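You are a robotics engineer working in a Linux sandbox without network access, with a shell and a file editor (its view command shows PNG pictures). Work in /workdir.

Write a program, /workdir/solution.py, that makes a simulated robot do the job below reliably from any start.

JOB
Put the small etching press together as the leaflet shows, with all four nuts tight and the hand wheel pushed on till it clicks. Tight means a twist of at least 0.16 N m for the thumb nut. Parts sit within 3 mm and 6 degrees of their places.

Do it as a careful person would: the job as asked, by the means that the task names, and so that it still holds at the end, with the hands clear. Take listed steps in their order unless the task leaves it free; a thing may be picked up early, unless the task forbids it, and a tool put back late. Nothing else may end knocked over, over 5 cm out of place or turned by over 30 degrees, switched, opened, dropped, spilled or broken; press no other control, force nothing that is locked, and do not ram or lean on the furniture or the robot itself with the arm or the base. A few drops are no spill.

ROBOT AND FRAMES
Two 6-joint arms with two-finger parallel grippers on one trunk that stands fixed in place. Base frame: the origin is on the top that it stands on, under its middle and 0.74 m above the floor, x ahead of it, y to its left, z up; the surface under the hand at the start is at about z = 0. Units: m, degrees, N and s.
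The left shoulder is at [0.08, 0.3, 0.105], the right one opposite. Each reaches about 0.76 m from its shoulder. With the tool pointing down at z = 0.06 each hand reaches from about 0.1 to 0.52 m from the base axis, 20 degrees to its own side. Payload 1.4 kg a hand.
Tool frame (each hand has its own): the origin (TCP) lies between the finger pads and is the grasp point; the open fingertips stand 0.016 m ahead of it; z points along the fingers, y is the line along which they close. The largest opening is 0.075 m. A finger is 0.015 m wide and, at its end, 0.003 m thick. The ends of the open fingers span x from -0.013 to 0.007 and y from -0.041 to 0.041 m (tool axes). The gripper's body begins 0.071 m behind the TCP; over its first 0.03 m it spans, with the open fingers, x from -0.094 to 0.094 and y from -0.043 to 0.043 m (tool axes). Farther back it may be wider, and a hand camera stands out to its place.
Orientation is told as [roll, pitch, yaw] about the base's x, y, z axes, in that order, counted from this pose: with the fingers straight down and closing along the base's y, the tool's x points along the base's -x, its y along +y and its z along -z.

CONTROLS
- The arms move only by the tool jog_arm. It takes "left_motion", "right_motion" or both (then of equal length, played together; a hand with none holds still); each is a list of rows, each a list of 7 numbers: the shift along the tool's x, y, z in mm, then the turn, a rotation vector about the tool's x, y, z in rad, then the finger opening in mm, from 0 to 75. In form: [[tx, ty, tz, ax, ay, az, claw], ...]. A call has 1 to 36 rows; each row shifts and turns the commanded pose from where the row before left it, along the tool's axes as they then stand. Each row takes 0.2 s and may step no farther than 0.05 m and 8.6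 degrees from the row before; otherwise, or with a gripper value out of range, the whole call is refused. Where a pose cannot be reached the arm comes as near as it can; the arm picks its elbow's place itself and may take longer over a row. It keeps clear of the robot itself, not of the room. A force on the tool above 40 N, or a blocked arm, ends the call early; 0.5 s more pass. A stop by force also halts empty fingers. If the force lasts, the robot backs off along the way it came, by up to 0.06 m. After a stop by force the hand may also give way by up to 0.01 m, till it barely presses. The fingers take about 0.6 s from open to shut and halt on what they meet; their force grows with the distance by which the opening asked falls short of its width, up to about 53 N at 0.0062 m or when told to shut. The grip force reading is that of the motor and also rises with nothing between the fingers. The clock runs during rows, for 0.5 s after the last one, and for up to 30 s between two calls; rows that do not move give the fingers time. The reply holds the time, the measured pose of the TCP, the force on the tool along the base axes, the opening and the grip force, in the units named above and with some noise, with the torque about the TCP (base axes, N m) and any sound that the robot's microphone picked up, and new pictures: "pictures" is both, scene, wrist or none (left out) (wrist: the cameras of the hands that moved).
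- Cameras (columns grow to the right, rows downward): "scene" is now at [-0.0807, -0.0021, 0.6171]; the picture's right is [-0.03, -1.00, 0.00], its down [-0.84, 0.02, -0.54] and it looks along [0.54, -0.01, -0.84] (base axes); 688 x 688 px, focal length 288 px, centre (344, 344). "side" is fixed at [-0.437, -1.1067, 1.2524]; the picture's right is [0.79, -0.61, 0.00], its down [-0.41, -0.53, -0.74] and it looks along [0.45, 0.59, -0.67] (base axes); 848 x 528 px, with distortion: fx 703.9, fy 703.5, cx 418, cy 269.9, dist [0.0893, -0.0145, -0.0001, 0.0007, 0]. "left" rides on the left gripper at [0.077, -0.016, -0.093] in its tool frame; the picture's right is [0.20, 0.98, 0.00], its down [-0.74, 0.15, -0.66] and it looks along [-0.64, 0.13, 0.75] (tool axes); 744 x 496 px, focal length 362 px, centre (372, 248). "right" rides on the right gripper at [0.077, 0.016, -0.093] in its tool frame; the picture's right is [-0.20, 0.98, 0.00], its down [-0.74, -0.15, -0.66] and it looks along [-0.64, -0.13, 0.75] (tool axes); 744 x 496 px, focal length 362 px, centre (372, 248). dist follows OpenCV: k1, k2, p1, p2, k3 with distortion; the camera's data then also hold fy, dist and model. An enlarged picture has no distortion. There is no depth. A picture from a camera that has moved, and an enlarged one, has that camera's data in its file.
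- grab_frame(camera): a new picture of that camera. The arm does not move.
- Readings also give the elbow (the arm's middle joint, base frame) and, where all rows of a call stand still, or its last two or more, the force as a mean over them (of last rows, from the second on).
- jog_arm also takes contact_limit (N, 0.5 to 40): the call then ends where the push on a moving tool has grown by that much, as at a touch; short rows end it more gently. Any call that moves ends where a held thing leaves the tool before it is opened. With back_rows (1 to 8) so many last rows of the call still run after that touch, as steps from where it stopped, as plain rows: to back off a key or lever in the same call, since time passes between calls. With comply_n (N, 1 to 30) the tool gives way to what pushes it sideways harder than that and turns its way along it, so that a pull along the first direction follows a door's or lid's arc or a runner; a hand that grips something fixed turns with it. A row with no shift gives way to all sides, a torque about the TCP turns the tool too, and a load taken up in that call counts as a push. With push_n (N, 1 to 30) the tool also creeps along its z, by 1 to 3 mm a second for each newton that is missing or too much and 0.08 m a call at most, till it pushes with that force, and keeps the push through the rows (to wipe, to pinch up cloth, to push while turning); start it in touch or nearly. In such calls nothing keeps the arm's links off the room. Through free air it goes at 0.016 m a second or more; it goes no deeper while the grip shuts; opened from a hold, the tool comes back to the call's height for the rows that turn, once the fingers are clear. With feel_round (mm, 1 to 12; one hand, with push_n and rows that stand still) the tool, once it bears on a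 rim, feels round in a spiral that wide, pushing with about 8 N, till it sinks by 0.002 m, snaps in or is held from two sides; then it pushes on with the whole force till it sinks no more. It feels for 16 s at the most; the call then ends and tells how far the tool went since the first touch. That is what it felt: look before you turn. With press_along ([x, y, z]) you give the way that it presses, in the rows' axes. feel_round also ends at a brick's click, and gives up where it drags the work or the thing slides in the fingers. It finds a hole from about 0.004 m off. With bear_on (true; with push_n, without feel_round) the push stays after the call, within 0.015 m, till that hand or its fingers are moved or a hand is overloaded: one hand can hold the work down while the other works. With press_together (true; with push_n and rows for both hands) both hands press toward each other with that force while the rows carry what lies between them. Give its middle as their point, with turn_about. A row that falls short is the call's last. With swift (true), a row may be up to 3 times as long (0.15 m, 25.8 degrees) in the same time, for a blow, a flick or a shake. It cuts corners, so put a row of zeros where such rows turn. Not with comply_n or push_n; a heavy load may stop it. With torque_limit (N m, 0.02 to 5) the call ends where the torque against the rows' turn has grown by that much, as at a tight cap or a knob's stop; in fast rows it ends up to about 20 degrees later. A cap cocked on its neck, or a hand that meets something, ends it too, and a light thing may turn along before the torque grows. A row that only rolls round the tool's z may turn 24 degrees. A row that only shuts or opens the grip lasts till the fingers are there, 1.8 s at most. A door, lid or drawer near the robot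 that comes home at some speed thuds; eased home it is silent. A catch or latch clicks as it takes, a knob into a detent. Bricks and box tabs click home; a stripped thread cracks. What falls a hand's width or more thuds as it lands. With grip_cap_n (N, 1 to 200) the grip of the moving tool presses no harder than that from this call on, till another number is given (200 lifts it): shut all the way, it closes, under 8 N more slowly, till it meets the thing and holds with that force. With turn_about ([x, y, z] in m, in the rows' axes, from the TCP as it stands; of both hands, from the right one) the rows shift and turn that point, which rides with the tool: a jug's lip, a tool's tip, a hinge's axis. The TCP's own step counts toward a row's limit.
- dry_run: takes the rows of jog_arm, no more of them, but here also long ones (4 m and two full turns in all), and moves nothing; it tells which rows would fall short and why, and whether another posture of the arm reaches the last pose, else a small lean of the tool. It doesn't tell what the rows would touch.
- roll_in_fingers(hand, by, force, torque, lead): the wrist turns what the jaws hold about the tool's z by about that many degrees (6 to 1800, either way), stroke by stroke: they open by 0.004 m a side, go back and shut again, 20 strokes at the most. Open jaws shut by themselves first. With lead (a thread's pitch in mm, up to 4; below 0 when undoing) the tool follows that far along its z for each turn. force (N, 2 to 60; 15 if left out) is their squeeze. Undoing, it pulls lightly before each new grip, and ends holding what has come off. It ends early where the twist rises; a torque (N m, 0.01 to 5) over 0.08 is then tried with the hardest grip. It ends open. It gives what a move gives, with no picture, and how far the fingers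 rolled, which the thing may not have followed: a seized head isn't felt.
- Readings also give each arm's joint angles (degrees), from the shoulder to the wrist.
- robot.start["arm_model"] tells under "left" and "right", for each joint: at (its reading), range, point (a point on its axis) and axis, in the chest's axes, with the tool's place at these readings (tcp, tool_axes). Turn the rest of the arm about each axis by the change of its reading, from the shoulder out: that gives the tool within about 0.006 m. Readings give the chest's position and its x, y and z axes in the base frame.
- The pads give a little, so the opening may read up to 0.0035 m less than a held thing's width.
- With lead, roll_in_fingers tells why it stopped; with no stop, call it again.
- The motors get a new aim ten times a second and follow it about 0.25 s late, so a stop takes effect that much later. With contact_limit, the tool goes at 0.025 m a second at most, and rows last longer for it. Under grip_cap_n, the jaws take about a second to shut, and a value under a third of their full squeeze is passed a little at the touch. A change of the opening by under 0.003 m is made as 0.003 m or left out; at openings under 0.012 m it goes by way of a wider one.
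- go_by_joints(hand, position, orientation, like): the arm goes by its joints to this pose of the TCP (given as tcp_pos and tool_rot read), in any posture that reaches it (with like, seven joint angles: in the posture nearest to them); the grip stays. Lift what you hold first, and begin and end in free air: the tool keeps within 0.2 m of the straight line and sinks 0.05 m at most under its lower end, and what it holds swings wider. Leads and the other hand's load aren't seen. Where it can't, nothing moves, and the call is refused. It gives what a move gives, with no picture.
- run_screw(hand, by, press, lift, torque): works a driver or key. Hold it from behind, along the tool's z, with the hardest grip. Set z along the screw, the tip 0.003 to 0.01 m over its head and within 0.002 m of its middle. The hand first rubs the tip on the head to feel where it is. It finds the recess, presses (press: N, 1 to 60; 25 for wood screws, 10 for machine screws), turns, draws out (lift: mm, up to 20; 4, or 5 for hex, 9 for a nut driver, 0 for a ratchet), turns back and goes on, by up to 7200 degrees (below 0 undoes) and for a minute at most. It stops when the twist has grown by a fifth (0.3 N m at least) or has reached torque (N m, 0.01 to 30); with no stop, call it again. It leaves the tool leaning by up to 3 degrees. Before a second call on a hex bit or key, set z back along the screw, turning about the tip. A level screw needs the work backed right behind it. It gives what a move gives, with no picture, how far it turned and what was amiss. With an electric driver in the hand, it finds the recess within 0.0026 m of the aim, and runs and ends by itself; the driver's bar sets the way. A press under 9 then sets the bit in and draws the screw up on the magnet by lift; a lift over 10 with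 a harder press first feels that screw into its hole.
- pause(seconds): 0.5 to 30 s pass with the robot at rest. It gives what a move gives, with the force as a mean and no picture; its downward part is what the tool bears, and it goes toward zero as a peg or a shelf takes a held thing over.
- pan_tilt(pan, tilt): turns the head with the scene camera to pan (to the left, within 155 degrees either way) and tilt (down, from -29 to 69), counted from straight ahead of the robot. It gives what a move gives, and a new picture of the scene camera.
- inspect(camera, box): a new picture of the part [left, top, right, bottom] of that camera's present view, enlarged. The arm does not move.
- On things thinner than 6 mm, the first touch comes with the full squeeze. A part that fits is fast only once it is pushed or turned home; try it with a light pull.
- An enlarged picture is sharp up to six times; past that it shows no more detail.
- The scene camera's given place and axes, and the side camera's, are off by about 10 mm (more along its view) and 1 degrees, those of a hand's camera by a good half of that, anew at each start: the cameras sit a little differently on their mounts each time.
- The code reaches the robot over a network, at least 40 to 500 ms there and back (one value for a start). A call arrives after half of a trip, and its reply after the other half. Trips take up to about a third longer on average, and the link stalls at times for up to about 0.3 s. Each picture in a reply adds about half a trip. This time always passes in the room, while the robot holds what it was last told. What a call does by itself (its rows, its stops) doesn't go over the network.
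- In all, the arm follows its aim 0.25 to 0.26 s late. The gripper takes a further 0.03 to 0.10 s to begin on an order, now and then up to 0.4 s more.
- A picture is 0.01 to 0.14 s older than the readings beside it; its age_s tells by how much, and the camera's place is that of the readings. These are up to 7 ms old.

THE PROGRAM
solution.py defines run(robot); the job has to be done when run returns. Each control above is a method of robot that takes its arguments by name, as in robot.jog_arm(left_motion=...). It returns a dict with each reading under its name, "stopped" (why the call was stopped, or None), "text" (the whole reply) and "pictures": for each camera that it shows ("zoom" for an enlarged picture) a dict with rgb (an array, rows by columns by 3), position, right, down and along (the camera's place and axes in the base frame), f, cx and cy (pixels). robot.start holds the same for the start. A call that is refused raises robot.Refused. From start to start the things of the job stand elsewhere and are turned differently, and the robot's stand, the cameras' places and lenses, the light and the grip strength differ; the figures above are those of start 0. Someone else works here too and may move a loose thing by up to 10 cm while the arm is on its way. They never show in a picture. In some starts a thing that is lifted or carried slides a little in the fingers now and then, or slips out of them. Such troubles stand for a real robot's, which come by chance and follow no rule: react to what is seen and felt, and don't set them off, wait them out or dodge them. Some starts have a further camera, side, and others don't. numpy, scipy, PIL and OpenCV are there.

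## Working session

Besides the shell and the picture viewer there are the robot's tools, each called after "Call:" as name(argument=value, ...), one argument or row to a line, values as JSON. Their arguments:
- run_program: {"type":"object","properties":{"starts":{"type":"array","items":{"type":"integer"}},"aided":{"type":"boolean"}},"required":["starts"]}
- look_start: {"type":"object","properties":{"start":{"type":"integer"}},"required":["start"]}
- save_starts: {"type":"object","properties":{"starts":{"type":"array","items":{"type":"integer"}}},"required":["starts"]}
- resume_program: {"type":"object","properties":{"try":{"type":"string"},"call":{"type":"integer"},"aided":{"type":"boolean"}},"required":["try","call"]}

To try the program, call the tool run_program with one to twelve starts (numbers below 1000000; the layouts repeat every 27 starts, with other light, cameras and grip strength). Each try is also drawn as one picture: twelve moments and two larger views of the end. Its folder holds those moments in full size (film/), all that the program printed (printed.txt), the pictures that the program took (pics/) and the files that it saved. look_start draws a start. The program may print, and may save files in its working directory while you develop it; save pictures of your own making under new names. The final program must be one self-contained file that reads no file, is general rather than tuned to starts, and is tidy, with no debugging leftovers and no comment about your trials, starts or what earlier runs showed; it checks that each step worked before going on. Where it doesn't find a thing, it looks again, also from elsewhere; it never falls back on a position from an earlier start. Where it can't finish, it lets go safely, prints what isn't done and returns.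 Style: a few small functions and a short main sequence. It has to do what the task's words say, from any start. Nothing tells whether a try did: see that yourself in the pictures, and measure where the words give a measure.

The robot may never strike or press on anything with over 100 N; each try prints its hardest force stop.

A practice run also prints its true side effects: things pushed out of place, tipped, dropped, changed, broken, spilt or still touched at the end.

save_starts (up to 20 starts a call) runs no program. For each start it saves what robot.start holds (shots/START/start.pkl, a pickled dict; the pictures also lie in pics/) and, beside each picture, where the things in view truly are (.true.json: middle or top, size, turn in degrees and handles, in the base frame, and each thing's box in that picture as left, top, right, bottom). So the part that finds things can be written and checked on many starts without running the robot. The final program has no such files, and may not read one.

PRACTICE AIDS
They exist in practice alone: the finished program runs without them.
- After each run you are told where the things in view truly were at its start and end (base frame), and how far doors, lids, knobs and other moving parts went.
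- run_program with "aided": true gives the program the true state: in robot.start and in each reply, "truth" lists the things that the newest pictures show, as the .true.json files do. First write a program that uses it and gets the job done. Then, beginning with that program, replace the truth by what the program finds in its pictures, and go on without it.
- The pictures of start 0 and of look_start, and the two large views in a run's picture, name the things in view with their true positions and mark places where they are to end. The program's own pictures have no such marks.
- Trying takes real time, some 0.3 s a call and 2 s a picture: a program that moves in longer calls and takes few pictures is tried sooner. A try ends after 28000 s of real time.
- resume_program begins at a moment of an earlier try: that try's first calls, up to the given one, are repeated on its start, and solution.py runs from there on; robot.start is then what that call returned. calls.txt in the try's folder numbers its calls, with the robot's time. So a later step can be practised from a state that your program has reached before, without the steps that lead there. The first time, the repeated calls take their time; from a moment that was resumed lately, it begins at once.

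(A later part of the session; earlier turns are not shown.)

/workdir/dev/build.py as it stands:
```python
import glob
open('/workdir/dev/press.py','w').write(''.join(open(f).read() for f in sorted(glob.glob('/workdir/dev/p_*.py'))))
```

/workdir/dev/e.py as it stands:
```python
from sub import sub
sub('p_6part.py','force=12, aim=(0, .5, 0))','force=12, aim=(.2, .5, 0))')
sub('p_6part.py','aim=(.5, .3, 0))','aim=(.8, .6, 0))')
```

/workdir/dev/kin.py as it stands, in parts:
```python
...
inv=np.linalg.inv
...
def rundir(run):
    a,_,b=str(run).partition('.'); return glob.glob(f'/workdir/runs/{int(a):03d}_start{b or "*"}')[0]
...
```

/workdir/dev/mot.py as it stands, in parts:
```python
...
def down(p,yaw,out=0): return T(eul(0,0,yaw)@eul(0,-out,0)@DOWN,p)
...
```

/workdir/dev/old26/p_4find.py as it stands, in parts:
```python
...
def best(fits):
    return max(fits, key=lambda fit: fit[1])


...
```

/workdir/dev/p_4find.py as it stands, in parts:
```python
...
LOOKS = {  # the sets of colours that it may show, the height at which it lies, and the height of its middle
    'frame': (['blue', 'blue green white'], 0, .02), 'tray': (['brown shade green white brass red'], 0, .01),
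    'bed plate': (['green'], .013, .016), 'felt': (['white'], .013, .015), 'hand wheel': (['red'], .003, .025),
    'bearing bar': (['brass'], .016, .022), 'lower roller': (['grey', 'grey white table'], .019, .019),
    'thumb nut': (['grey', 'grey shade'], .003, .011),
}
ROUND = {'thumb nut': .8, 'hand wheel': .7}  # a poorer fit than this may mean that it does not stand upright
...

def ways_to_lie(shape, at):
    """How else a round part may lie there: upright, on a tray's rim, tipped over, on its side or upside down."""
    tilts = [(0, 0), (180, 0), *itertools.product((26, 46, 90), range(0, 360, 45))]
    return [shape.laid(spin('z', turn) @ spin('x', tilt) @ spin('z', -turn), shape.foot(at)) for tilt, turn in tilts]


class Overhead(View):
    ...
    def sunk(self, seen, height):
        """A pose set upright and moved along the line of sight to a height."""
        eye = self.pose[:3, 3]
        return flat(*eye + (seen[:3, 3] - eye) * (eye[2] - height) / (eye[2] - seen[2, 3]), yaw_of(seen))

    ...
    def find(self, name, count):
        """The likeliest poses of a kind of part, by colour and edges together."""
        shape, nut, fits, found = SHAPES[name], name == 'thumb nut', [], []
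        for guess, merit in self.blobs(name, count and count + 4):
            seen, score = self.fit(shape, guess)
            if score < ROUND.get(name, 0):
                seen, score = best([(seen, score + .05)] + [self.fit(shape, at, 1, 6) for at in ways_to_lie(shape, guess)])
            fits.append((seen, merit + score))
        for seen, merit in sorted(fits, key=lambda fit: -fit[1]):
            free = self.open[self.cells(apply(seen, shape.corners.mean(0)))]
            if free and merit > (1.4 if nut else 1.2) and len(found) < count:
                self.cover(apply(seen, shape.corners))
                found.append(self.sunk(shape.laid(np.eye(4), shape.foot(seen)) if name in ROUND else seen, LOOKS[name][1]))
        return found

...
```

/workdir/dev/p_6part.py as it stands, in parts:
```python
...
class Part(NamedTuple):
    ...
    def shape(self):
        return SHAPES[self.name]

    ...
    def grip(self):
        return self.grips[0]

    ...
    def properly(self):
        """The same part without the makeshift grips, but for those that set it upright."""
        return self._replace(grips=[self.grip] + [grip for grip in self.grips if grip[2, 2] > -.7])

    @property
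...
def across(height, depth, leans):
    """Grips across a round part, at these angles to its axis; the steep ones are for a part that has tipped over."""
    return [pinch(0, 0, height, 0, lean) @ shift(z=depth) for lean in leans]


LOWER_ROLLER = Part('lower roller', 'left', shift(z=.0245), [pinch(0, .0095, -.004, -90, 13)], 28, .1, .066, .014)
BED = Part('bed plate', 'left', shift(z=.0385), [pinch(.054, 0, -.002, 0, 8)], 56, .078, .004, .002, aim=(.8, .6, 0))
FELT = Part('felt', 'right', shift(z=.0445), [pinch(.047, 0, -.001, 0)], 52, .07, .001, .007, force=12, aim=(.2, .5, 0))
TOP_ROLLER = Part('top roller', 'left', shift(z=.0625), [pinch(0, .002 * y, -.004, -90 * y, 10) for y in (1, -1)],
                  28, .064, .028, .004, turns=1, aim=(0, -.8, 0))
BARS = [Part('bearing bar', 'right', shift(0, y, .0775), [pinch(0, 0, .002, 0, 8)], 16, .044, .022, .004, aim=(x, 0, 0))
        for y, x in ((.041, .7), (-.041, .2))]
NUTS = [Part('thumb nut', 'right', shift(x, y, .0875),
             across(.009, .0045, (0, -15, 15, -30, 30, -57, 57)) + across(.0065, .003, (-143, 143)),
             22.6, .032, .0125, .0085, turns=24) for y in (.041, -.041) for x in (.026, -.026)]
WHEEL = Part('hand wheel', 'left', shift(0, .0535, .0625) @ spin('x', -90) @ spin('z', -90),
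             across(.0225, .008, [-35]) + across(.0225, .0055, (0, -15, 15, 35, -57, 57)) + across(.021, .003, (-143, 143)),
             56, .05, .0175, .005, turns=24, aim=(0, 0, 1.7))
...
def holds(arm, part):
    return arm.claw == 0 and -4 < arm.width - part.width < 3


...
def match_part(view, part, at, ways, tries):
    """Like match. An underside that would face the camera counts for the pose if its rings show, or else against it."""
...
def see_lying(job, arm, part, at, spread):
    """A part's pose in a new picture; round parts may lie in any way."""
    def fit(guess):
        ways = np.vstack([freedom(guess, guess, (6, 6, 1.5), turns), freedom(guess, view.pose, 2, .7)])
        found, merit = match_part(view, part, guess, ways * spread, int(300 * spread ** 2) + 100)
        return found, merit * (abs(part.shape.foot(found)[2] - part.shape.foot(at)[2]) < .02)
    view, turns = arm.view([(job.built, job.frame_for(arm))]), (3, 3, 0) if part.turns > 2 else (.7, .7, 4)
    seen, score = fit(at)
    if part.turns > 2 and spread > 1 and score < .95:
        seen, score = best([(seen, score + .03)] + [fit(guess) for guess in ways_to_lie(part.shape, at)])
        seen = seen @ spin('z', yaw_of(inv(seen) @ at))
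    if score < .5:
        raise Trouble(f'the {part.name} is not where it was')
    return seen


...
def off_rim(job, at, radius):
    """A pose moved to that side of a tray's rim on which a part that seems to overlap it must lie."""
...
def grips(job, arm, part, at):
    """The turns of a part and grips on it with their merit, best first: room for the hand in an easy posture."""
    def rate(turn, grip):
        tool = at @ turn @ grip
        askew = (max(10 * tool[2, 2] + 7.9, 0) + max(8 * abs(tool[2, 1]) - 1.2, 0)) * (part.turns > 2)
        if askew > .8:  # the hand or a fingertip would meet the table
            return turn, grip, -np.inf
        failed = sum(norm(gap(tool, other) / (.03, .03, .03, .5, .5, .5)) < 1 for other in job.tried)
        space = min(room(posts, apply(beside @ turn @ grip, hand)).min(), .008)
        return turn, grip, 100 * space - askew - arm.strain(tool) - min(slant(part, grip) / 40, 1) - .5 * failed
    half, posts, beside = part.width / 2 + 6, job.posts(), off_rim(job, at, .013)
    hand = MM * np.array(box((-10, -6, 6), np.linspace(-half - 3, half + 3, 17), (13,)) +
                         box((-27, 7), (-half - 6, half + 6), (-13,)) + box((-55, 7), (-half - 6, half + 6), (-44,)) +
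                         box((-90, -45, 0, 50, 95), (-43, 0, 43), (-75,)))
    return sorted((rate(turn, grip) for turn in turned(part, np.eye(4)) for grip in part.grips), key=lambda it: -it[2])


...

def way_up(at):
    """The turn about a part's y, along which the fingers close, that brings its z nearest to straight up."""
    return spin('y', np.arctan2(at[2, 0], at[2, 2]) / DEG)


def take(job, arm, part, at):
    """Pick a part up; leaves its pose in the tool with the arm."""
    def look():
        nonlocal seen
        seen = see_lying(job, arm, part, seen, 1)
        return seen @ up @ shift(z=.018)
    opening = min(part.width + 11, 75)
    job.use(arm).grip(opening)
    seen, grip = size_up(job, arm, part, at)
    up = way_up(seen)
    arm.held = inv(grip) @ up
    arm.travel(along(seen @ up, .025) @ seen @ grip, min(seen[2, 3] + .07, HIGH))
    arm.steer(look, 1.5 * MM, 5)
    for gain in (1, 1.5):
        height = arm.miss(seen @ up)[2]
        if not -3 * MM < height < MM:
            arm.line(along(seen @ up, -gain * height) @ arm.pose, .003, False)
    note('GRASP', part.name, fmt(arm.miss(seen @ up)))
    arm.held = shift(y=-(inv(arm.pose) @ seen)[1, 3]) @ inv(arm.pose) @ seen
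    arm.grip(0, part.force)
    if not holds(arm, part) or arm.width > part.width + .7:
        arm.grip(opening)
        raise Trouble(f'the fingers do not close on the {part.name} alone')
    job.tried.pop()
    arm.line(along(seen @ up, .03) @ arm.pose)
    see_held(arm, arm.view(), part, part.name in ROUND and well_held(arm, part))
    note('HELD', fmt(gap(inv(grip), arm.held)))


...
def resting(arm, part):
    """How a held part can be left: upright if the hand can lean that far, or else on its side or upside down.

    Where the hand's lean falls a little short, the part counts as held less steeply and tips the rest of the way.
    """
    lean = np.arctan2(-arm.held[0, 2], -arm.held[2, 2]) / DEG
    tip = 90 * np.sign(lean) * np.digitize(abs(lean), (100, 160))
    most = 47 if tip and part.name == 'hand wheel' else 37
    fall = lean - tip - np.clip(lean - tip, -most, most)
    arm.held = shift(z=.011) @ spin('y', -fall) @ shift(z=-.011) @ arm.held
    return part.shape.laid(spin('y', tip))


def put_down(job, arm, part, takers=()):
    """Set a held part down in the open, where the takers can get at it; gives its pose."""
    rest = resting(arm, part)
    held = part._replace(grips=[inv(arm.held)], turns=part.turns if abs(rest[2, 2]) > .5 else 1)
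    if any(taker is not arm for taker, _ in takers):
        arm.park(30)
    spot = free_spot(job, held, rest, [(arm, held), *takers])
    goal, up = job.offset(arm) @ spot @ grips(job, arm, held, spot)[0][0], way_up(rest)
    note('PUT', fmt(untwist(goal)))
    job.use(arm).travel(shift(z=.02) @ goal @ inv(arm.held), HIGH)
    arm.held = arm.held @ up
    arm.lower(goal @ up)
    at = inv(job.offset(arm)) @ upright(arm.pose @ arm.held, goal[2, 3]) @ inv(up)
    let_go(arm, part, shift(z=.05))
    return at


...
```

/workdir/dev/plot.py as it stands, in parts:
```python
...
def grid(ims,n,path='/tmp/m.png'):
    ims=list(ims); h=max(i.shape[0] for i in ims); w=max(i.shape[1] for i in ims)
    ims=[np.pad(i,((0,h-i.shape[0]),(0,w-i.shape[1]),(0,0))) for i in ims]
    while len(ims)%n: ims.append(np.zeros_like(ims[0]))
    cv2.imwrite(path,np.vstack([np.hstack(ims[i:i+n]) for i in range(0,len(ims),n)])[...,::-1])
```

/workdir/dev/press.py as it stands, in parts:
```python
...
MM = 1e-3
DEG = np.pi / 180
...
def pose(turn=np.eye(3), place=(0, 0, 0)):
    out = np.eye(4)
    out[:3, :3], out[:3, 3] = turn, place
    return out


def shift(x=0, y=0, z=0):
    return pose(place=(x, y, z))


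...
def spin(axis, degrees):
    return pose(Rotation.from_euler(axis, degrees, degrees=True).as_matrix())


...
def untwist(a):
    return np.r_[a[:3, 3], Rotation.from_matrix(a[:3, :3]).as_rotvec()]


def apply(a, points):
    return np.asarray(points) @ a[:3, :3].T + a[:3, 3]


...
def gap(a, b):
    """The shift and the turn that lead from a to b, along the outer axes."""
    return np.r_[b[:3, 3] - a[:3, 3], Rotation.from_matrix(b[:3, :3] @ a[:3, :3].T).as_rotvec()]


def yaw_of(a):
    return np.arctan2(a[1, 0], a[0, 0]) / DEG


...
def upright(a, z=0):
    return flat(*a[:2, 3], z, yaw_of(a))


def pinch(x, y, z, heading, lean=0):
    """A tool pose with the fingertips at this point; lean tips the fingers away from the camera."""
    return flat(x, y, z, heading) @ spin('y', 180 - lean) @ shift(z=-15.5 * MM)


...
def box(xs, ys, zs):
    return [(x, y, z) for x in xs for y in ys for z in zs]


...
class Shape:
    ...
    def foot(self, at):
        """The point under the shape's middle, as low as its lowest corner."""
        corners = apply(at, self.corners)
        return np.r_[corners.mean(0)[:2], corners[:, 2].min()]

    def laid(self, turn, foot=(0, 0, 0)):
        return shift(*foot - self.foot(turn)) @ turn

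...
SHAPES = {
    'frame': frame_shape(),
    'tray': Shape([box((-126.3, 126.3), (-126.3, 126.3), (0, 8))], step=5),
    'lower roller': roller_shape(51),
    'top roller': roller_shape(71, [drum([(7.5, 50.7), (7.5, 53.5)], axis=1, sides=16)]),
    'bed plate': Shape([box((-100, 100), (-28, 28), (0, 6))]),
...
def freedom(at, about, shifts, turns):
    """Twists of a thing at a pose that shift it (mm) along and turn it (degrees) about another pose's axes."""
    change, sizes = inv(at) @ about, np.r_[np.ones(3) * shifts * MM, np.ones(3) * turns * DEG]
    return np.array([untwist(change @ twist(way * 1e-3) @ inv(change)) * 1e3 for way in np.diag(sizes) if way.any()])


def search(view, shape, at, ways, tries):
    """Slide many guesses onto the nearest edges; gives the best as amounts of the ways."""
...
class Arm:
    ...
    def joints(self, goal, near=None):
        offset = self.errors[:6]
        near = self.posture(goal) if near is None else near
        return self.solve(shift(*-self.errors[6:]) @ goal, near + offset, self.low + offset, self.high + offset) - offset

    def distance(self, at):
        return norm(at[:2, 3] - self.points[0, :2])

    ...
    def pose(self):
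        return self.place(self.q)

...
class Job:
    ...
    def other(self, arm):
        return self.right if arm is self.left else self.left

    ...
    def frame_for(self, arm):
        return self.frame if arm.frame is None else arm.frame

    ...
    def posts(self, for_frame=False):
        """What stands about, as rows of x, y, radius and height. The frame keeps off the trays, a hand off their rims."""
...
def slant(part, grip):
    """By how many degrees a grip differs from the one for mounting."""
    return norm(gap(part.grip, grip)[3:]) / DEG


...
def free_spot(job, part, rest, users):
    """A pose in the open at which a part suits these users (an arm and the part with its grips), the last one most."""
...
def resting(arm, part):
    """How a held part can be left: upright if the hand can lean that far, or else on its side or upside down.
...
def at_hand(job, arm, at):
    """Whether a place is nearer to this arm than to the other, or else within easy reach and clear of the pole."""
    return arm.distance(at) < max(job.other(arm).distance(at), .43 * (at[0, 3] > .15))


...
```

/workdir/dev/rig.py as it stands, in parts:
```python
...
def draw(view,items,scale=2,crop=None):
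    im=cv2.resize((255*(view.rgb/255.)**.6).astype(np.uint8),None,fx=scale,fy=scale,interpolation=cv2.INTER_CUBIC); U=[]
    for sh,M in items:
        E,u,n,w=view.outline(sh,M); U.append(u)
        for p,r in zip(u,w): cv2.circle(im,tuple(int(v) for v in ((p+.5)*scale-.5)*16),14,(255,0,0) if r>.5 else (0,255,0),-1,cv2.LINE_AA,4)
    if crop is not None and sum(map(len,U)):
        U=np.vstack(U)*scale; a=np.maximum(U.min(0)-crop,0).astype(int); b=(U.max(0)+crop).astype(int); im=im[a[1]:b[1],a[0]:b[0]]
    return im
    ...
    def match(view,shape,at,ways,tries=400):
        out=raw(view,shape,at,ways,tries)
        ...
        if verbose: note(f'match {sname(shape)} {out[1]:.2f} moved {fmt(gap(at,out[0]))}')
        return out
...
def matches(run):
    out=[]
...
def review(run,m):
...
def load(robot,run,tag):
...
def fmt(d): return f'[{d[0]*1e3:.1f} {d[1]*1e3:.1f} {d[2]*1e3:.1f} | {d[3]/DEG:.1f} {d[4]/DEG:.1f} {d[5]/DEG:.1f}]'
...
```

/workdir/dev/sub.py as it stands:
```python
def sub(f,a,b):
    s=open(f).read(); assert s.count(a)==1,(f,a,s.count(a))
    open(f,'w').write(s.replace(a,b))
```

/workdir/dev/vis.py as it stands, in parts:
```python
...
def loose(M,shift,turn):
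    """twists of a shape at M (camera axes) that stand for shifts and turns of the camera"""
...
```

```bash
cd /workdir/dev; cat > ed.py <<'E'
from sub import sub
sub('p_4find.py','''def ways_to_lie(shape, at):
    """How else a round part may lie there: upright, on a tray's rim, tipped over, on its side or upside down."""
    tilts = [(0, 0), (180, 0), *itertools.product((26, 46, 90), range(0, 360, 45))]
    return [shape.laid(spin('z', turn) @ spin('x', tilt) @ spin('z', -turn), shape.foot(at)) for tilt, turn in tilts]
''','''def ways_to_lie(name, at):
    """How else a part may lie there: upright, propped on something, tipped over, on its side or upside down."""
    if name in ROUND:
        tilts = [(0, 0), (180, 0), *itertools.product((26, 46, 90), range(0, 360, 45))]
        turns = [spin('z', turn) @ spin('x', tilt) @ spin('z', -turn) for tilt, turn in tilts]
    else:
        tilts = itertools.product((0, -15, 15), range(0, 360, 90)) if name == 'bearing bar' else [(0, 0), (0, -9), (0, 9)]
        turns = [spin('ZYX', (yaw_of(at), *tilt)) for tilt in tilts]
    return [SHAPES[name].laid(turn, SHAPES[name].foot(at)) for turn in turns]
''')
sub('p_4find.py','''            if score < ROUND.get(name, 0):
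                seen, score = best([(seen, score + .05)] + [self.fit(shape, at, 1, 6) for at in ways_to_lie(shape, guess)])
''','''            if score < ROUND.get(name, .6) and merit > .3 * (name not in ROUND):
                seen, score = best([(seen, score + .05)] + [self.fit(shape, at, 1, 6) for at in ways_to_lie(name, guess)])
''')
sub('p_4find.py','''                found.append(self.sunk(shape.laid(np.eye(4), shape.foot(seen)) if name in ROUND else seen, LOOKS[name][1]))
''','''                found.append(self.sunk(shape.laid(upright(seen), shape.foot(seen)), LOOKS[name][1]))
''')
sub('p_6part.py','''        return self._replace(grips=[self.grip] + [grip for grip in self.grips if grip[2, 2] > -.7])
''','''        return self._replace(grips=[self.grip] + [grip for grip in self.grips if grip[2, 2] > -.8])
''')
sub('p_6part.py','''    """Grips across a round part, at these angles to its axis; the steep ones are for a part that has tipped over."""''',
'''    """Grips across a part, at these angles to its z; the steep ones are for a part that has tipped over."""''')
sub('p_6part.py','''BARS = [Part('bearing bar', 'right', shift(0, y, .0775), [pinch(0, 0, .002, 0, 8)], 16, .044, .022, .004, aim=(x, 0, 0))
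        for y, x in ((.041, .7), (-.041, .2))]
''','''BARS = [Part('bearing bar', 'right', shift(0, y, .0775),
             [pinch(0, 0, .002, 0, 8)] + across(.005, .003, (-38, 38)) + across(.003, .002, (-142, 142)) +
             [spin('XZ', (90, heading)) @ grip for heading in (0, 180) for grip in across(0, .003, (-38, 38))],
             16, .044, .022, .004, aim=(x, 0, 0)) for y, x in ((.041, .7), (-.041, .2))]
''')
sub('p_6part.py','''    """A part's pose in a new picture; round parts may lie in any way."""
    def fit(guess):
        ways = np.vstack([freedom(guess, guess, (6, 6, 1.5), turns), freedom(guess, view.pose, 2, .7)])
        found, merit = match_part(view, part, guess, ways * spread, int(300 * spread ** 2) + 100)
        return found, merit * (abs(part.shape.foot(found)[2] - part.shape.foot(at)[2]) < .02)
    view, turns = arm.view([(job.built, job.frame_for(arm))]), (3, 3, 0) if part.turns > 2 else (.7, .7, 4)
    seen, score = fit(at)
    if part.turns > 2 and spread > 1 and score < .95:
        seen, score = best([(seen, score + .03)] + [fit(guess) for guess in ways_to_lie(part.shape, at)])
        seen = seen @ spin('z', yaw_of(inv(seen) @ at))
''','''    """A part's pose in a new picture. At first sight it may lie in any way."""
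    def fit(guess, lean):
        about, turns = (guess, (3, 3, 0)) if is_round else (shift(*guess[:3, 3]), (lean, lean, 4))
        ways = np.vstack([freedom(guess, about, (6, 6, 1.5), turns), freedom(guess, view.pose, 2, .7)])
        found, merit = match_part(view, part, guess, ways * spread, int(300 * spread ** 2) + 100)
        return found, merit * (abs(part.shape.foot(found)[2] - part.shape.foot(at)[2]) < .02)
    view, is_round = arm.view([(job.built, job.frame_for(arm))]), part.name in ROUND
    seen, score = fit(at, .7)
    if spread > 1 and score < .95:
        others = [fit(guess, 2.5) for guess in ways_to_lie(part.name, at)]
        seen, score = best([(seen, score + (.03 if is_round else .12)), *others])
        seen = seen @ spin('z', is_round * yaw_of(inv(seen) @ at))
''')
sub('p_6part.py','''        askew = (max(10 * tool[2, 2] + 7.9, 0) + max(8 * abs(tool[2, 1]) - 1.2, 0)) * (part.turns > 2)
''','''        askew = max(1 - 50 * (apply(tool, body)[:, 2].min() - floor), 0) + max(8 * abs(tool[2, 1]) - 1.2, 0)
''')
sub('p_6part.py','''    half, posts, beside = part.width / 2 + 6, job.posts(), off_rim(job, at, .013)
    hand = MM * np.array(box((-10, -6, 6), np.linspace(-half - 3, half + 3, 17), (13,)) +
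                         box((-27, 7), (-half - 6, half + 6), (-13,)) + box((-55, 7), (-half - 6, half + 6), (-44,)) +
                         box((-90, -45, 0, 50, 95), (-43, 0, 43), (-75,)))
''','''    half, posts, beside, floor = part.width / 2 + 6, job.posts(), off_rim(job, at, .013), part.shape.foot(at)[2]
    body = MM * np.array(box((-90, -45, 0, 50, 95), (-43, 0, 43), (-75,)))
    hand = np.r_[body, MM * np.array(box((-10, -6, 6), np.linspace(-half - 3, half + 3, 17), (13,)) +
                                     box((-27, 7), (-half - 6, half + 6), (-13,)) +
                                     box((-55, 7), (-half - 6, half + 6), (-44,)))]
''')
sub('p_6part.py','''def way_up(at):
    """The turn about a part's y, along which the fingers close, that brings its z nearest to straight up."""
    return spin('y', np.arctan2(at[2, 0], at[2, 2]) / DEG)
''','''def way_up(at, grip):
    """Axes in a part: y is the line along which the fingers close, and z is as near to straight up as can be."""
    x, y = np.cross(grip[:3, 1], at[2, :3]), grip[:3, 1]
    return pose(np.c_[x / norm(x), y, np.cross(x, y) / norm(x)])
''')
sub('p_6part.py','''    up = way_up(seen)
''','''    up = way_up(seen, grip)
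''')
sub('p_6part.py','''    if not holds(arm, part) or arm.width > part.width + .7:
''','''    if not holds(arm, part) or arm.width > np.ptp(part.shape.corners @ grip[:3, 1]) / MM + .7:
''')
sub('p_6part.py','''    """How a held part can be left: upright if the hand can lean that far, or else on its side or upside down.
''','''    """How a held part can be left: upright if the hand can lean that far, or else on its side or end, or upside down.
''')
sub('p_6part.py','''np.digitize(abs(lean), (100, 160))
    most = 47 if tip and part.name == 'hand wheel' else 37
''','''np.digitize(abs(lean), (100 if part.name in ROUND else 60, 160))
    most = {'hand wheel': 47, 'bearing bar': 57}.get(part.name, 37) if tip else 37
''')
sub('p_6part.py','''grips(job, arm, held, spot)[0][0], way_up(rest)
''','''grips(job, arm, held, spot)[0][0], pose(rest[:3, :3].T)
''')
E
python3 ed.py && python3 build.py && cat > bt.py <<'E'
"""offline: see_lying on stored first sightings with the current code"""
from rig import *
import re
PARTS={p.name:p for p in [LOWER_ROLLER,BED,FELT,TOP_ROLLER,BARS[0],NUTS[0],WHEEL]}
P.note=lambda *a:None
def again(run,n,M):
    m=[m for m in M if m['n']==n][0]; view=review(run,m)
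    arm=type('A',(),dict(view=lambda s,b:view))(); job=type('J',(),dict(built=None,frame_for=lambda s,a:None))()
    log=[]; raw=P.match
    def mt(*a): o=raw(*a); log.append(o[1]); return o
    P.match=mt; t=time.time()
    try: seen=see_lying(job,arm,PARTS[m['shape']],m['at'],2.5)
    except Trouble as e: seen=None
    P.match=raw
    return m,seen,log,time.time()-t
if __name__=='__main__':
  for run in sys.argv[1:]:
    M=matches(run)
    for l in open(rundir(run)+'/notes.txt'):
        k=re.match(r'(\d+) (SIZE|TROUBLE the) (bearing bar|felt|bed plate|top roller|lower roller)( \[| is not where)',l)
        if k:
            m,seen,log,t=again(run,int(k[1]),M)
            if len(log)>1: print(run,k[1],m['shape'],np.round(log[0],2),np.round(sorted(log[1:])[::-1][:3],2),None if seen is None else fmt(gap(m['out'][0],seen)),round(t,1),flush=True)
E
python3 bt.py 47.151
```

```text
47.151 126 lower roller 0.66 [0.67 0.67 0.65] [-0.0 0.0 0.1 | -0.1 0.0 0.0] 0.9
47.151 276 top roller 0.76 [0.76 0.76 0.73] [0.0 -0.0 -0.0 | -0.0 -0.0 -0.0] 0.9
47.151 442 bearing bar 0.48 [0.86 0.82 0.81] [-9.5 -3.4 3.1 | 30.1 82.7 0.8] 2.0
47.151 467 bearing bar 0.52 [0.85 0.84 0.79] [-12.6 -8.9 11.9 | 24.7 83.7 -4.2] 1.9
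47.151 487 bearing bar 0.48 [0.93 0.92 0.92] [-1.6 1.8 3.3 | 30.1 84.3 -1.8] 2.0
47.151 508 bearing bar 0.44 [0.93 0.93 0.93] [-7.1 11.7 9.8 | 28.9 85.6 -0.3] 2.0
47.151 528 bearing bar 0.45 [0.87 0.85 0.81] [-13.3 -10.6 14.0 | 25.7 84.3 -3.8] 2.0
47.151 547 bearing bar 0.55 [0.84 0.81 0.78] [-9.6 -3.6 3.5 | 29.9 82.6 1.3] 1.9
47.151 567 bearing bar 0.39 [0.92 0.92 0.92] [-4.3 5.8 18.6 | 26.9 85.7 0.0] 1.9
```

```bash
cd /workdir/dev; cat > bt2.py <<'E'
from bt import *; from plot import grid
run=sys.argv[1]; M=matches(run); ims=[]
for n in map(int,sys.argv[2:]):
    m,seen,log,t=again(run,n,M); print(n,fmt(untwist(seen)),np.round(seen[2,:3],2)); ims.append(cv2.resize(draw(review(run,m),[(SHAPES[m['shape']],seen)],4,40),(400,680)))
grid(ims,4)
E
python3 bt2.py 47.151 442 487 508 528; (python3 bt.py 47.135 47.138 47.150 47.155 47.158 43.108 43.110 43.112 43.115 43.122 41.95 41.96 41.97 41.98 41.99 41.104 | awk '{print}' | cut -c1-150 | grep -v "\[-*0\.[0-2] -*0\.[0-2] -*0\.[0-3] | -*0\.[0-3] -*0\.[0-3] -*0\.[0-3]\]")
```

```text
442 [455.7 -12.1 17.3 | 75.7 52.5 56.9] [0.02 1.   0.05]
487 [462.4 -10.7 24.9 | 76.8 55.6 54.4] [-0.02  1.   -0.  ]
508 [461.4 -10.5 24.2 | 77.0 55.1 54.7] [-0.01  1.    0.  ]
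528 [453.2 -18.8 28.8 | 72.3 55.3 51.7] [-0.08  1.    0.05]
47.138 314 top roller 0.71 [0.72 0.67 0.66] [-0.2 -0.1 0.7 | 0.1 -0.3 0.0] 0.6
47.138 317 top roller 0.73 [0.72 0.71 0.71] [-4.1 -1.6 7.2 | 0.1 -0.7 -0.2] 0.8
47.155 255 top roller 0.73 [0.7  0.69 0.68] [0.8 -0.2 0.6 | 0.3 2.2 0.2] 0.6
47.155 420 bearing bar 0.78 [0.92 0.82 0.8 ] [1.1 -5.1 -6.2 | -3.6 -0.2 -0.3] 1.8
43.115 137 bed plate 0.94 [0.96 0.95 0.94] [-0.5 -0.3 1.4 | 1.0 -0.5 0.4] 0.7
43.122 341 top roller 0.76 [0.76 0.75 0.75] [1.7 0.2 -0.9 | -0.0 1.1 0.2] 0.6
41.96 190 top roller 0.77 [0.76 0.76 0.76] [-2.0 -0.2 1.3 | -0.0 -0.8 -0.1] 0.8
41.98 251 top roller 0.67 [0.72 0.71 0.63] [1.4 0.1 -0.7 | -0.2 1.1 0.2] 0.8
41.99 372 top roller 0.79 [0.82 0.74 0.71] [0.6 0.6 -2.4 | -0.6 -3.5 -0.4] 0.9
```

View /tmp/m.png

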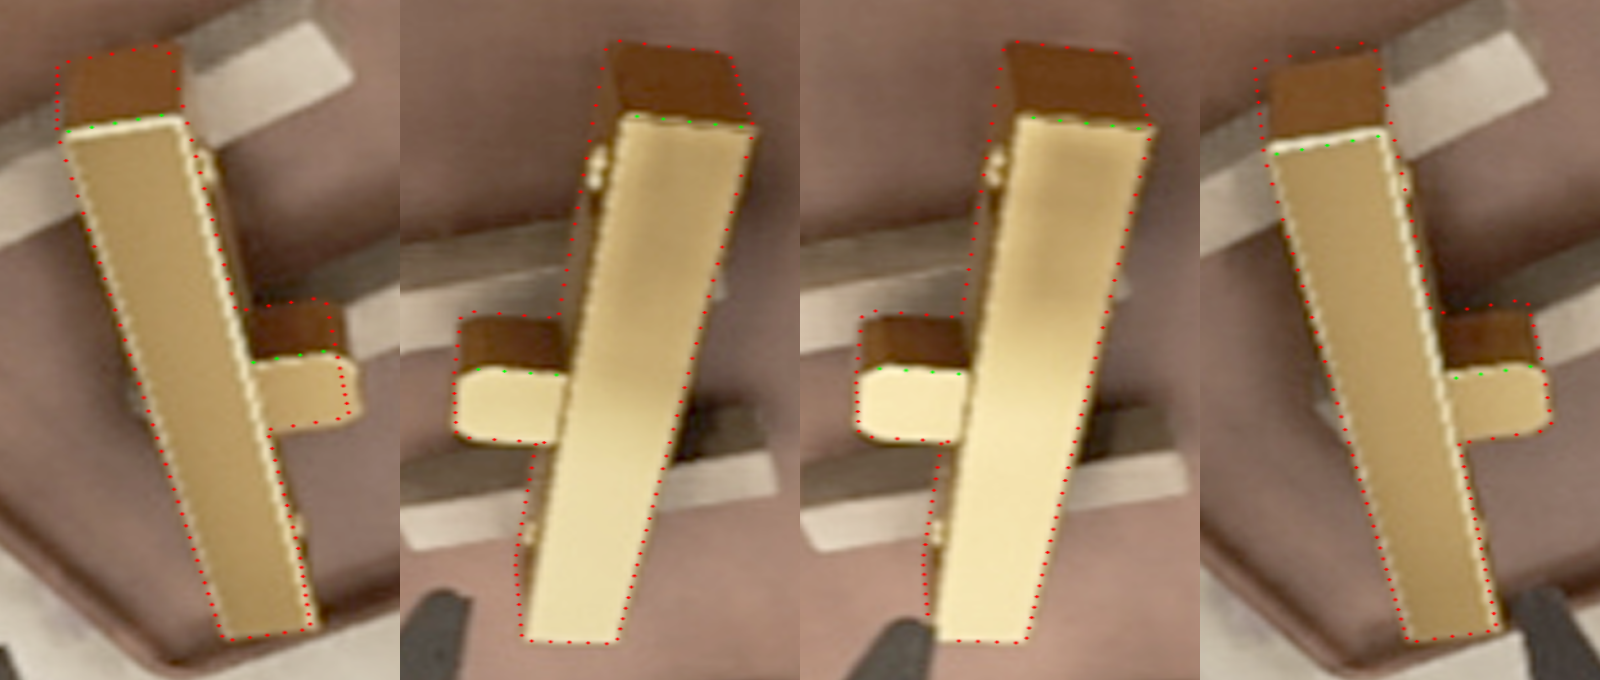

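```bash
cd /workdir/dev; cat > bt3.py <<'E'
from rig import *
P.note=lambda *a:None; P.gets_at=lambda *a,**k:True
for run in sys.argv[1:]:
    job=load(None,run,'mount4'); part=job.todo[0]; arm=getattr(job,part.side); part=BARS[0]
    # normal choice
    for at in job.loose['bearing bar']:
        for a in job.arms:
            if a.distance(at)<.55: o=grips(job,a,part,at); print(run,a.side,'normal',[(round(slant(part,g)),round(m,1)) for t,g,m in o[:3]])
    at0=job.loose['bearing bar'][0]; a=arm if at_hand(job,arm,at0) else job.other(arm)
    for roll in (90,180,270):
        at=part.shape.laid(upright(at0)@spin('x',roll),part.shape.foot(at0)); b=a; out=[]
        for step in range(3):
            turn,grip,m=grips(job,b,part if step==0 else part.properly,at)[0]; b.held=inv(grip); out.append(f'take {b.side[0]} slant {slant(part,grip):.0f} m {m:.1f}')
            if slant(part,grip)<12: break
            rest=resting(b,part); held=part._replace(grips=[inv(b.held)],turns=part.turns if abs(rest[2,2])>.5 else 1)
            spot=free_spot(job,held,rest,[(b,held),(arm,part.properly)]); t,g,m=grips(job,b,held,spot)[0]; at=spot@t
            out.append(f'put {(at[:3,3]*1e3).round()} up {at[2,:3].round(1)} m {m:.1f} q {np.degrees(b.joints(at@g)).round()}'); b=arm
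        print('  roll',roll,' | '.join(out))
E
time python3 bt3.py 47.151 47.135 47.158 43.110; python3 - <<'E'
import sys; sys.path.insert(0,'/workdir/dev')
from rig import *
j=load(None,'47.151','mount4'); print(np.degrees(j.left.low).round(),np.degrees(j.left.high).round())
E
```

```text
47.151 left normal [(0, np.float64(-2.3)), (30, np.float64(-3.2)), (46, np.float64(-8.6))]
47.151 right normal [(0, np.float64(-2.3)), (30, np.float64(-3.2)), (46, np.float64(-4.1))]
47.151 left normal [(30, np.float64(-3.2)), (0, np.float64(-4.3)), (46, np.float64(-6.5))]
47.151 right normal [(0, np.float64(-2.6)), (30, np.float64(-3.2)), (46, np.float64(-3.8))]
  roll 90 take r slant 159 m -3.5 | put [ 150. -110.   37.] up [-1.  0.  0.] m -inf q [  18.   31.  131.   86.   17. -116.] | take l slant 46 m -0.5 | put [260. 260.   9.] up [0. 0. 1.] m 0.8 q [-11.  28. 112.  77.  69.  28.] | take l slant 0 m 0.7
  roll 180 take r slant 150 m -3.6 | put [ 150. -110.   37.] up [1. 0. 0.] m 0.7 q [112.   9. 141.  57. 136. -58.] | take l slant 150 m -0.4 | put [210. 410.  37.] up [1. 0. 0.] m 0.8 q [  2.  27. 121.  79. 122. -30.] | take l slant 30 m 0.0 | put [300. 300.   9.] up [0. 0. 1.] m 0.8 q [ -0. -30. 155.  22.  89.   0.]
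  roll 270 take r slant 94 m -3.5 | put [ 190. -100.    9.] up [0. 0. 1.] m -inf q [  9.  20. 172. -50.  16.  45.] | take l slant 0 m 0.7
47.135 right normal [(0, np.float64(-2.4)), (0, np.float64(-2.7)), (30, np.float64(-3.3))]
47.135 right normal [(0, np.float64(-2.4)), (0, np.float64(-2.6)), (30, np.float64(-3.3))]
  roll 90 take r slant 148 m -3.6 | put [ 250. -420.    9.] up [0. 0. 1.] m -inf q [-66.  41. 111.  86.  57. 101.] | take r slant 0 m 0.6
  roll 180 take r slant 134 m -3.6 | put [ 280. -390.   37.] up [-1.  0.  0.] m 0.6 q [-40. -41. 160.  15.  58. -27.] | take r slant 134 m -0.4 | put [ 280. -390.   37.] up [-1.  0.  0.] m 0.6 q [-40. -41. 160.  15.  58. -27.] | take r slant 134 m -0.4 | put [ 280. -390.   37.] up [-1.  0.  0.] m 0.6 q [-40. -41. 160.  15.  58. -27.]
  roll 270 take r slant 99 m -3.6 | put [ 250. -420.    9.] up [0. 0. 1.] m -inf q [ -9.  38. 103.  86. 104. -94.] | take r slant 0 m 0.6
47.158 right normal [(0, np.float64(-2.4)), (0, np.float64(-2.6)), (30, np.float64(-3.3))]
47.158 right normal [(0, np.float64(-2.4)), (0, np.float64(-2.6)), (30, np.float64(-3.3))]
  roll 90 take r slant 99 m -3.6 | put [ 250. -420.    9.] up [0. 0. 1.] m -inf q [ -9.  36. 105.  86. 105. -95.] | take r slant 0 m 0.6
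  roll 180 take r slant 134 m -3.6 | put [ 280. -420.   37.] up [-1.  0.  0.] m 0.6 q [-16. -40. 161.  12. 111.  19.] | take r slant 94 m -0.3 | put [ 250. -420.    9.] up [0. 0. 1.] m -inf q [-54.  41. 100.  86.  49. -62.] | take r slant 0 m 0.6
  roll 270 take r slant 148 m -3.6 | put [ 250. -420.    9.] up [0. 0. 1.] m -inf q [-67.  39. 113.  86.  56. 102.] | take r slant 0 m 0.6
43.110 right normal [(0, np.float64(-2.4)), (0, np.float64(-2.5)), (30, np.float64(-3.4))]
43.110 right normal [(0, np.float64(-2.4)), (0, np.float64(-2.6)), (30, np.float64(-3.4))]
  roll 90 take r slant 148 m -3.4 | put [ 180. -170.    9.] up [0. 0. 1.] m -inf q [ -5.  52. 124.  86.  56.  91.] | take r slant 46 m -1.7 | put [ 150. -140.    9.] up [0. 0. 1.] m 0.8 q [ 35.  22. 118.  67.  71.  29.] | take r slant 0 m 0.7
  roll 180 take r slant 134 m -3.4 | put [ 320. -350.   37.] up [-1.  0.  0.] m 0.6 q [-19. -37. 160.   2.  77. -12.] | take r slant 94 m -0.2 | put [ 180. -170.    9.] up [0. 0. 1.] m -inf q [  9.  47. 113.  86.  41. -74.] | take r slant 46 m -1.7 | put [ 150. -140.    9.] up [0. 0. 1.] m 0.8 q [ 35.  22. 118.  67.  71.  29.]
  roll 270 take r slant 99 m -3.4 | put [ 180. -170.    9.] up [0. 0. 1.] m -inf q [ 50.  38. 103.  86.  80. -80.] | take r slant 46 m -1.7 | put [ 150. -140.    9.] up [0. 0. 1.] m 0.8 q [ 35.  22. 118.  67.  71.  29.] | take r slant 0 m 0.7
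[-146.  -86.    4.  -86.    4. -116.] [170. 116. 172.  86. 176. 116.]
real	2m28.477s
user	2m27.517s
sys	0m0.075s
```

```bash
cd /workdir/dev; cat > ed.py <<'E'
from sub import sub
sub('p_6part.py','''        """The same part without the makeshift grips, but for those that set it upright."""
        return self._replace(grips=[self.grip] + [grip for grip in self.grips if grip[2, 2] > -.8])
''','''        """The same part without the makeshift grips, but for those that set it upright from how it is put down."""
        steepest = 1 if self.name in ROUND else -.5
        return self._replace(grips=[self.grip] + [grip for grip in self.grips if -.8 < grip[2, 2] < steepest])
''')
sub('p_6part.py','''    lean = np.arctan2(-arm.held[0, 2], -arm.held[2, 2]) / DEG
''','''    lean = np.arctan2(arm.held[2, 0], -arm.held[2, 2]) / DEG
''')
E
python3 ed.py && python3 build.py && time python3 bt3.py 47.151 47.158 | grep roll | sed 's/np.float64//g'; grep -n "held" p_7nut.py p_8wheel.py
```

```text
  roll 90 take r slant 159 m -3.5 | put [ 190. -100.   37.] up [1. 0. 0.] m 0.6 q [ 88.  34. 107.  82. 125. -34.] | take l slant 30 m -0.2 | put [300. 300.   9.] up [0. 0. 1.] m 0.8 q [ -0. -30. 155.  22.  89.   0.] | take l slant 0 m 0.8
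  roll 180 take r slant 150 m -3.6 | put [140.  20.  37.] up [1. 0. 0.] m 0.6 q [ 46.  16. 130.  35.  37.  90.] | take l slant 46 m -1.2 | put [260. 260.   9.] up [0. 0. 1.] m 0.8 q [-11.  28. 112.  77.  69.  28.] | take l slant 0 m 0.7
  roll 270 take r slant 94 m -3.5 | put [ 190. -110.   37.] up [-1.  0.  0.] m -0.8 q [ 16.  21. 126.  66.  46.  47.] | take l slant 30 m -0.2 | put [300. 300.   9.] up [0. 0. 1.] m 0.8 q [ -0. -30. 155.  22.  89.   0.] | take l slant 0 m 0.8
  roll 90 take r slant 99 m -3.6 | put [ 280. -420.   37.] up [1. 0. 0.] m 0.3 q [ -55.    3.  127.   63.   37. -105.] | take r slant 46 m -0.4 | put [ 180. -120.    9.] up [0. 0. 1.] m 0.8 q [ 34.  29. 108.  75.  68.  29.] | take r slant 0 m 0.7
  roll 180 take r slant 134 m -3.6 | put [ 150. -140.   37.] up [-1.  0.  0.] m 0.3 q [ 98. -17. 144.  63. 140. 103.] | take r slant 30 m -0.5 | put [ 270. -410.    9.] up [0. 0. 1.] m 0.8 q [-39. -26. 151.  25.  66. -32.] | take r slant 0 m 0.8
  roll 270 take r slant 148 m -3.6 | put [ 270. -420.   37.] up [-1.  0.  0.] m 0.6 q [-17. -44. 162.  15. 110.  19.] | take r slant 30 m -0.0 | put [ 270. -410.    9.] up [0. 0. 1.] m 0.8 q [-39. -26. 151.  25.  66. -32.] | take r slant 0 m 0.8
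p_7nut.py:45:    arm.held, tight = np.eye(4), False
p_8wheel.py:9:    arm.held = np.eye(4)
real	1m10.632s
user	1m10.602s
sys	0m0.075s
```

```bash
cd /workdir/dev; for r in 47.135 47.138 47.150 47.155 47.158 47.151; do echo == $r; python3 - $r <<'E'
import sys,re
from kin import rundir
L=[l.rstrip() for l in open(rundir(sys.argv[1])+'/notes.txt') if not re.search(r'match|follow',l)]
idx=[i for i,l in enumerate(L) if 'LOW felt' in l]
a=idx[0]-7; b=min(idx[-1]+1,a+24)
print('\n'.join(l[:70] for l in L[a:b] if 'SURVEY' not in l)); print([l[:70] for l in L if 'SEAT felt' in l])
E
done 2>&1 | head -130
```

```text
== 47.135
168 STEER [2.5 -0.8 6.7 | 0.3 -0.2 -0.0]
170 STEER [1.3 -0.2 0.1 | 0.3 -0.3 0.2]
172 STEER [-0.6 -1.8 0.4 | 0.0 0.1 0.2]
174 STEER [0.4 -0.6 -0.3 | 0.1 -0.2 0.2]
176 STEER [-0.2 0.0 -0.3 | 0.5 0.1 0.2]
177 LOWER [0.1 0.8 1.3 | 0.4 -0.3 0.1]
178 LOWER [0.4 0.8 1.3 | 0.4 -0.3 -0.0]
179 LOW felt [1.1 1.0 1.6 | 0.4 -0.2 -0.0]
181 STEER [-0.2 -0.2 4.4 | -0.1 -0.0 0.0]
183 STEER [1.0 1.1 -1.0 | 0.2 -0.2 0.0]
185 STEER [0.6 0.8 -1.2 | -0.0 -0.0 -0.1]
187 STEER [-0.5 0.1 -1.3 | -0.2 -0.1 -0.0]
188 LOWER [-2.0 -0.7 1.9 | -0.4 0.1 0.1]
189 LOW felt [-1.5 -0.5 2.0 | -0.4 0.2 0.0]
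191 STEER [-0.7 -1.5 5.0 | -0.5 0.3 -0.2]
193 STEER [-1.4 -1.1 0.7 | -0.1 0.4 0.1]
195 STEER [-1.8 -1.2 -1.0 | -0.2 0.4 -0.1]
197 STEER [-1.0 -2.0 -1.5 | -0.5 0.1 -0.1]
199 STEER [0.4 0.6 -2.1 | 0.1 -0.2 -0.1]
201 STEER [-1.8 -1.7 -1.4 | -0.4 0.5 -0.1]
203 STEER [0.3 0.6 -2.3 | 0.1 -0.3 -0.1]
204 LOWER [1.5 1.5 0.9 | 0.4 -0.4 -0.1]
205 LOWER [0.9 2.0 0.9 | 0.3 -0.5 -0.0]
206 LOW felt [2.2 2.3 1.5 | 0.2 -0.3 -0.2]
['285 SEAT felt [-0.2 -0.2 -1.3 | 0.1 -0.1 -0.3] 1.0 [] []']
== 47.138
231 STEER [0.1 0.7 -0.8 | -0.4 0.0 -0.1]
233 STEER [0.1 -0.5 4.0 | 0.1 0.2 0.7]
235 STEER [1.2 -0.2 -0.5 | -0.2 0.0 -0.4]
237 STEER [0.4 0.7 -0.9 | 0.1 0.2 -0.3]
239 STEER [0.6 0.4 -1.2 | -0.1 0.1 -0.4]
241 STEER [0.4 0.3 -1.4 | 0.0 0.2 -0.3]
242 LOWER [0.7 0.6 2.4 | 0.0 -0.1 -0.3]
243 LOW felt [0.9 0.9 2.8 | 0.2 -0.0 -0.3]
245 STEER [0.7 0.8 5.8 | -0.2 0.3 -0.2]
247 STEER [-1.3 -1.5 -2.4 | -0.1 -0.0 -0.1]
249 STEER [-1.3 -1.4 -2.4 | -0.2 -0.1 -0.2]
251 STEER [-2.0 -2.2 -2.2 | -0.3 0.1 -0.1]
253 STEER [1.0 1.1 -0.5 | 0.2 -0.5 0.3]
255 STEER [-0.3 -0.7 -0.2 | -0.3 -0.4 0.3]
257 STEER [-0.5 -1.4 -0.2 | -0.5 -0.3 0.3]
259 STEER [0.0 -0.7 -0.6 | -0.4 -0.5 0.3]
260 LOWER [0.9 0.6 2.6 | 0.0 -0.5 0.1]
261 LOW felt [1.2 0.9 2.6 | 0.1 -0.3 0.1]
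263 STEER [0.5 2.0 5.9 | 0.3 0.1 0.1]
265 STEER [1.6 0.5 0.3 | 0.0 -0.1 -0.1]
267 STEER [-0.5 0.3 0.0 | -0.2 0.1 -0.1]
268 LOWER [0.4 0.7 2.8 | -0.0 -0.1 -0.1]
269 LOW felt [1.1 1.3 2.9 | 0.1 -0.1 -0.1]
271 STEER [1.8 1.5 5.9 | -0.0 0.3 -0.0]
['306 SEAT felt [0.7 0.0 -1.6 | 0.1 -0.2 0.3] 1.0 [] []']
== 47.150
221 STEER [-0.2 -0.9 -0.4 | -0.3 -0.1 -0.1]
223 STEER [-0.8 -0.1 -0.8 | 0.0 -0.2 -0.0]
225 STEER [-0.7 1.1 -1.1 | 0.4 -0.3 -0.0]
227 STEER [-0.1 -1.0 -1.5 | -0.1 -0.1 -0.0]
229 STEER [0.1 -0.2 -1.9 | 0.1 -0.3 -0.0]
230 LOWER [-0.2 -0.0 0.9 | 0.2 -0.3 -0.0]
231 LOWER [-0.2 -0.0 0.8 | 0.2 -0.3 -0.0]
232 LOW felt [0.2 0.3 1.1 | 0.1 -0.2 -0.0]
['243 SEAT felt [-0.2 0.1 -0.7 | -0.1 -0.3 -0.1] 1.0 [] []']
== 47.155
225 HELD [0.5 -0.0 -2.8 | -0.0 -0.7 -0.1]
228 STEER [2.9 -1.2 1.9 | -0.2 -0.2 -0.3]
230 STEER [1.6 -0.5 8.1 | -0.8 -1.0 -0.2]
232 STEER [-0.3 -1.2 0.9 | 0.3 -0.1 -0.0]
234 STEER [-0.4 -1.6 0.6 | 0.2 -0.1 0.0]
236 STEER [-0.3 -0.4 0.3 | 0.5 -0.1 0.1]
237 LOWER [0.5 -0.7 4.3 | 0.1 -0.2 0.3]
238 LOW felt [0.5 -0.2 5.0 | 0.2 -0.1 0.2]
['249 SEAT felt [0.5 -0.1 -1.1 | -0.2 -0.3 0.0] 1.0 [] []']
== 47.158
216 STEER [-0.3 -1.5 6.8 | 0.2 0.1 -0.1]
218 STEER [1.7 1.2 0.9 | 0.3 -0.0 -0.6]
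220 STEER [0.5 -1.2 0.7 | -0.2 -0.0 -0.1]
222 STEER [-0.9 -0.2 1.0 | 0.2 0.2 -0.1]
224 STEER [0.1 -0.7 0.3 | 0.0 -0.1 -0.1]
225 LOWER [0.8 -1.1 1.7 | 0.0 -0.3 -0.1]
226 LOWER [0.1 -0.8 1.8 | -0.1 -0.3 -0.0]
227 LOW felt [0.2 -0.2 2.4 | 0.2 -0.2 -0.1]
['238 SEAT felt [0.3 -0.1 -1.0 | 0.2 -0.2 0.0] 1.0 [] []']
== 47.151
228 STEER [-0.1 -1.2 6.7 | -0.2 -0.3 -0.4]
230 STEER [-0.4 -0.7 -0.1 | 0.2 0.1 0.1]
232 STEER [-0.7 -0.7 -0.4 | 0.2 0.3 0.1]
234 STEER [-0.8 -0.0 -0.7 | 0.4 0.0 0.1]
236 STEER [0.2 -0.2 -1.4 | 0.5 -0.4 0.1]
237 LOWER [-0.7 0.5 -0.4 | -0.1 0.2 -0.1]
238 LOWER [-0.1 1.0 -0.5 | -0.2 0.2 -0.1]
239 LOW felt [-0.7 1.3 -0.2 | -0.4 0.3 -0.1]
241 STEER [-1.5 2.1 5.4 | 0.2 0.6 -0.3]
243 STEER [-1.3 2.4 -0.2 | 0.0 0.1 0.3]
245 STEER [-0.1 1.2 -0.1 | 0.1 -0.0 -0.0]
247 STEER [-1.1 0.9 -0.1 | 0.0 0.4 -0.1]
249 STEER [-0.3 0.0 -0.6 | -0.1 0.3 0.0]
250 LOWER [-0.2 1.0 -0.3 | 0.0 0.1 0.0]
251 LOWER [-0.4 0.9 -0.4 | 0.1 0.1 -0.1]
252 LOW felt [-0.3 1.5 -0.2 | 0.0 0.1 -0.1]
254 STEER [-1.6 1.0 4.9 | 0.3 0.4 -0.0]
256 STEER [-0.3 -0.5 -0.2 | 0.2 0.3 0.1]
257 LOWER [-0.4 -1.3 -0.6 | 0.1 -0.1 -0.0]
258 LOWER [-0.0 -1.2 -1.0 | 0.1 -0.1 0.1]
259 LOW felt [0.8 -0.4 -0.4 | -0.2 -0.1 -0.0]
['270 SEAT felt [0.4 -1.2 -0.7 | -0.1 -0.3 -0.4] 1.0 [] []']
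```

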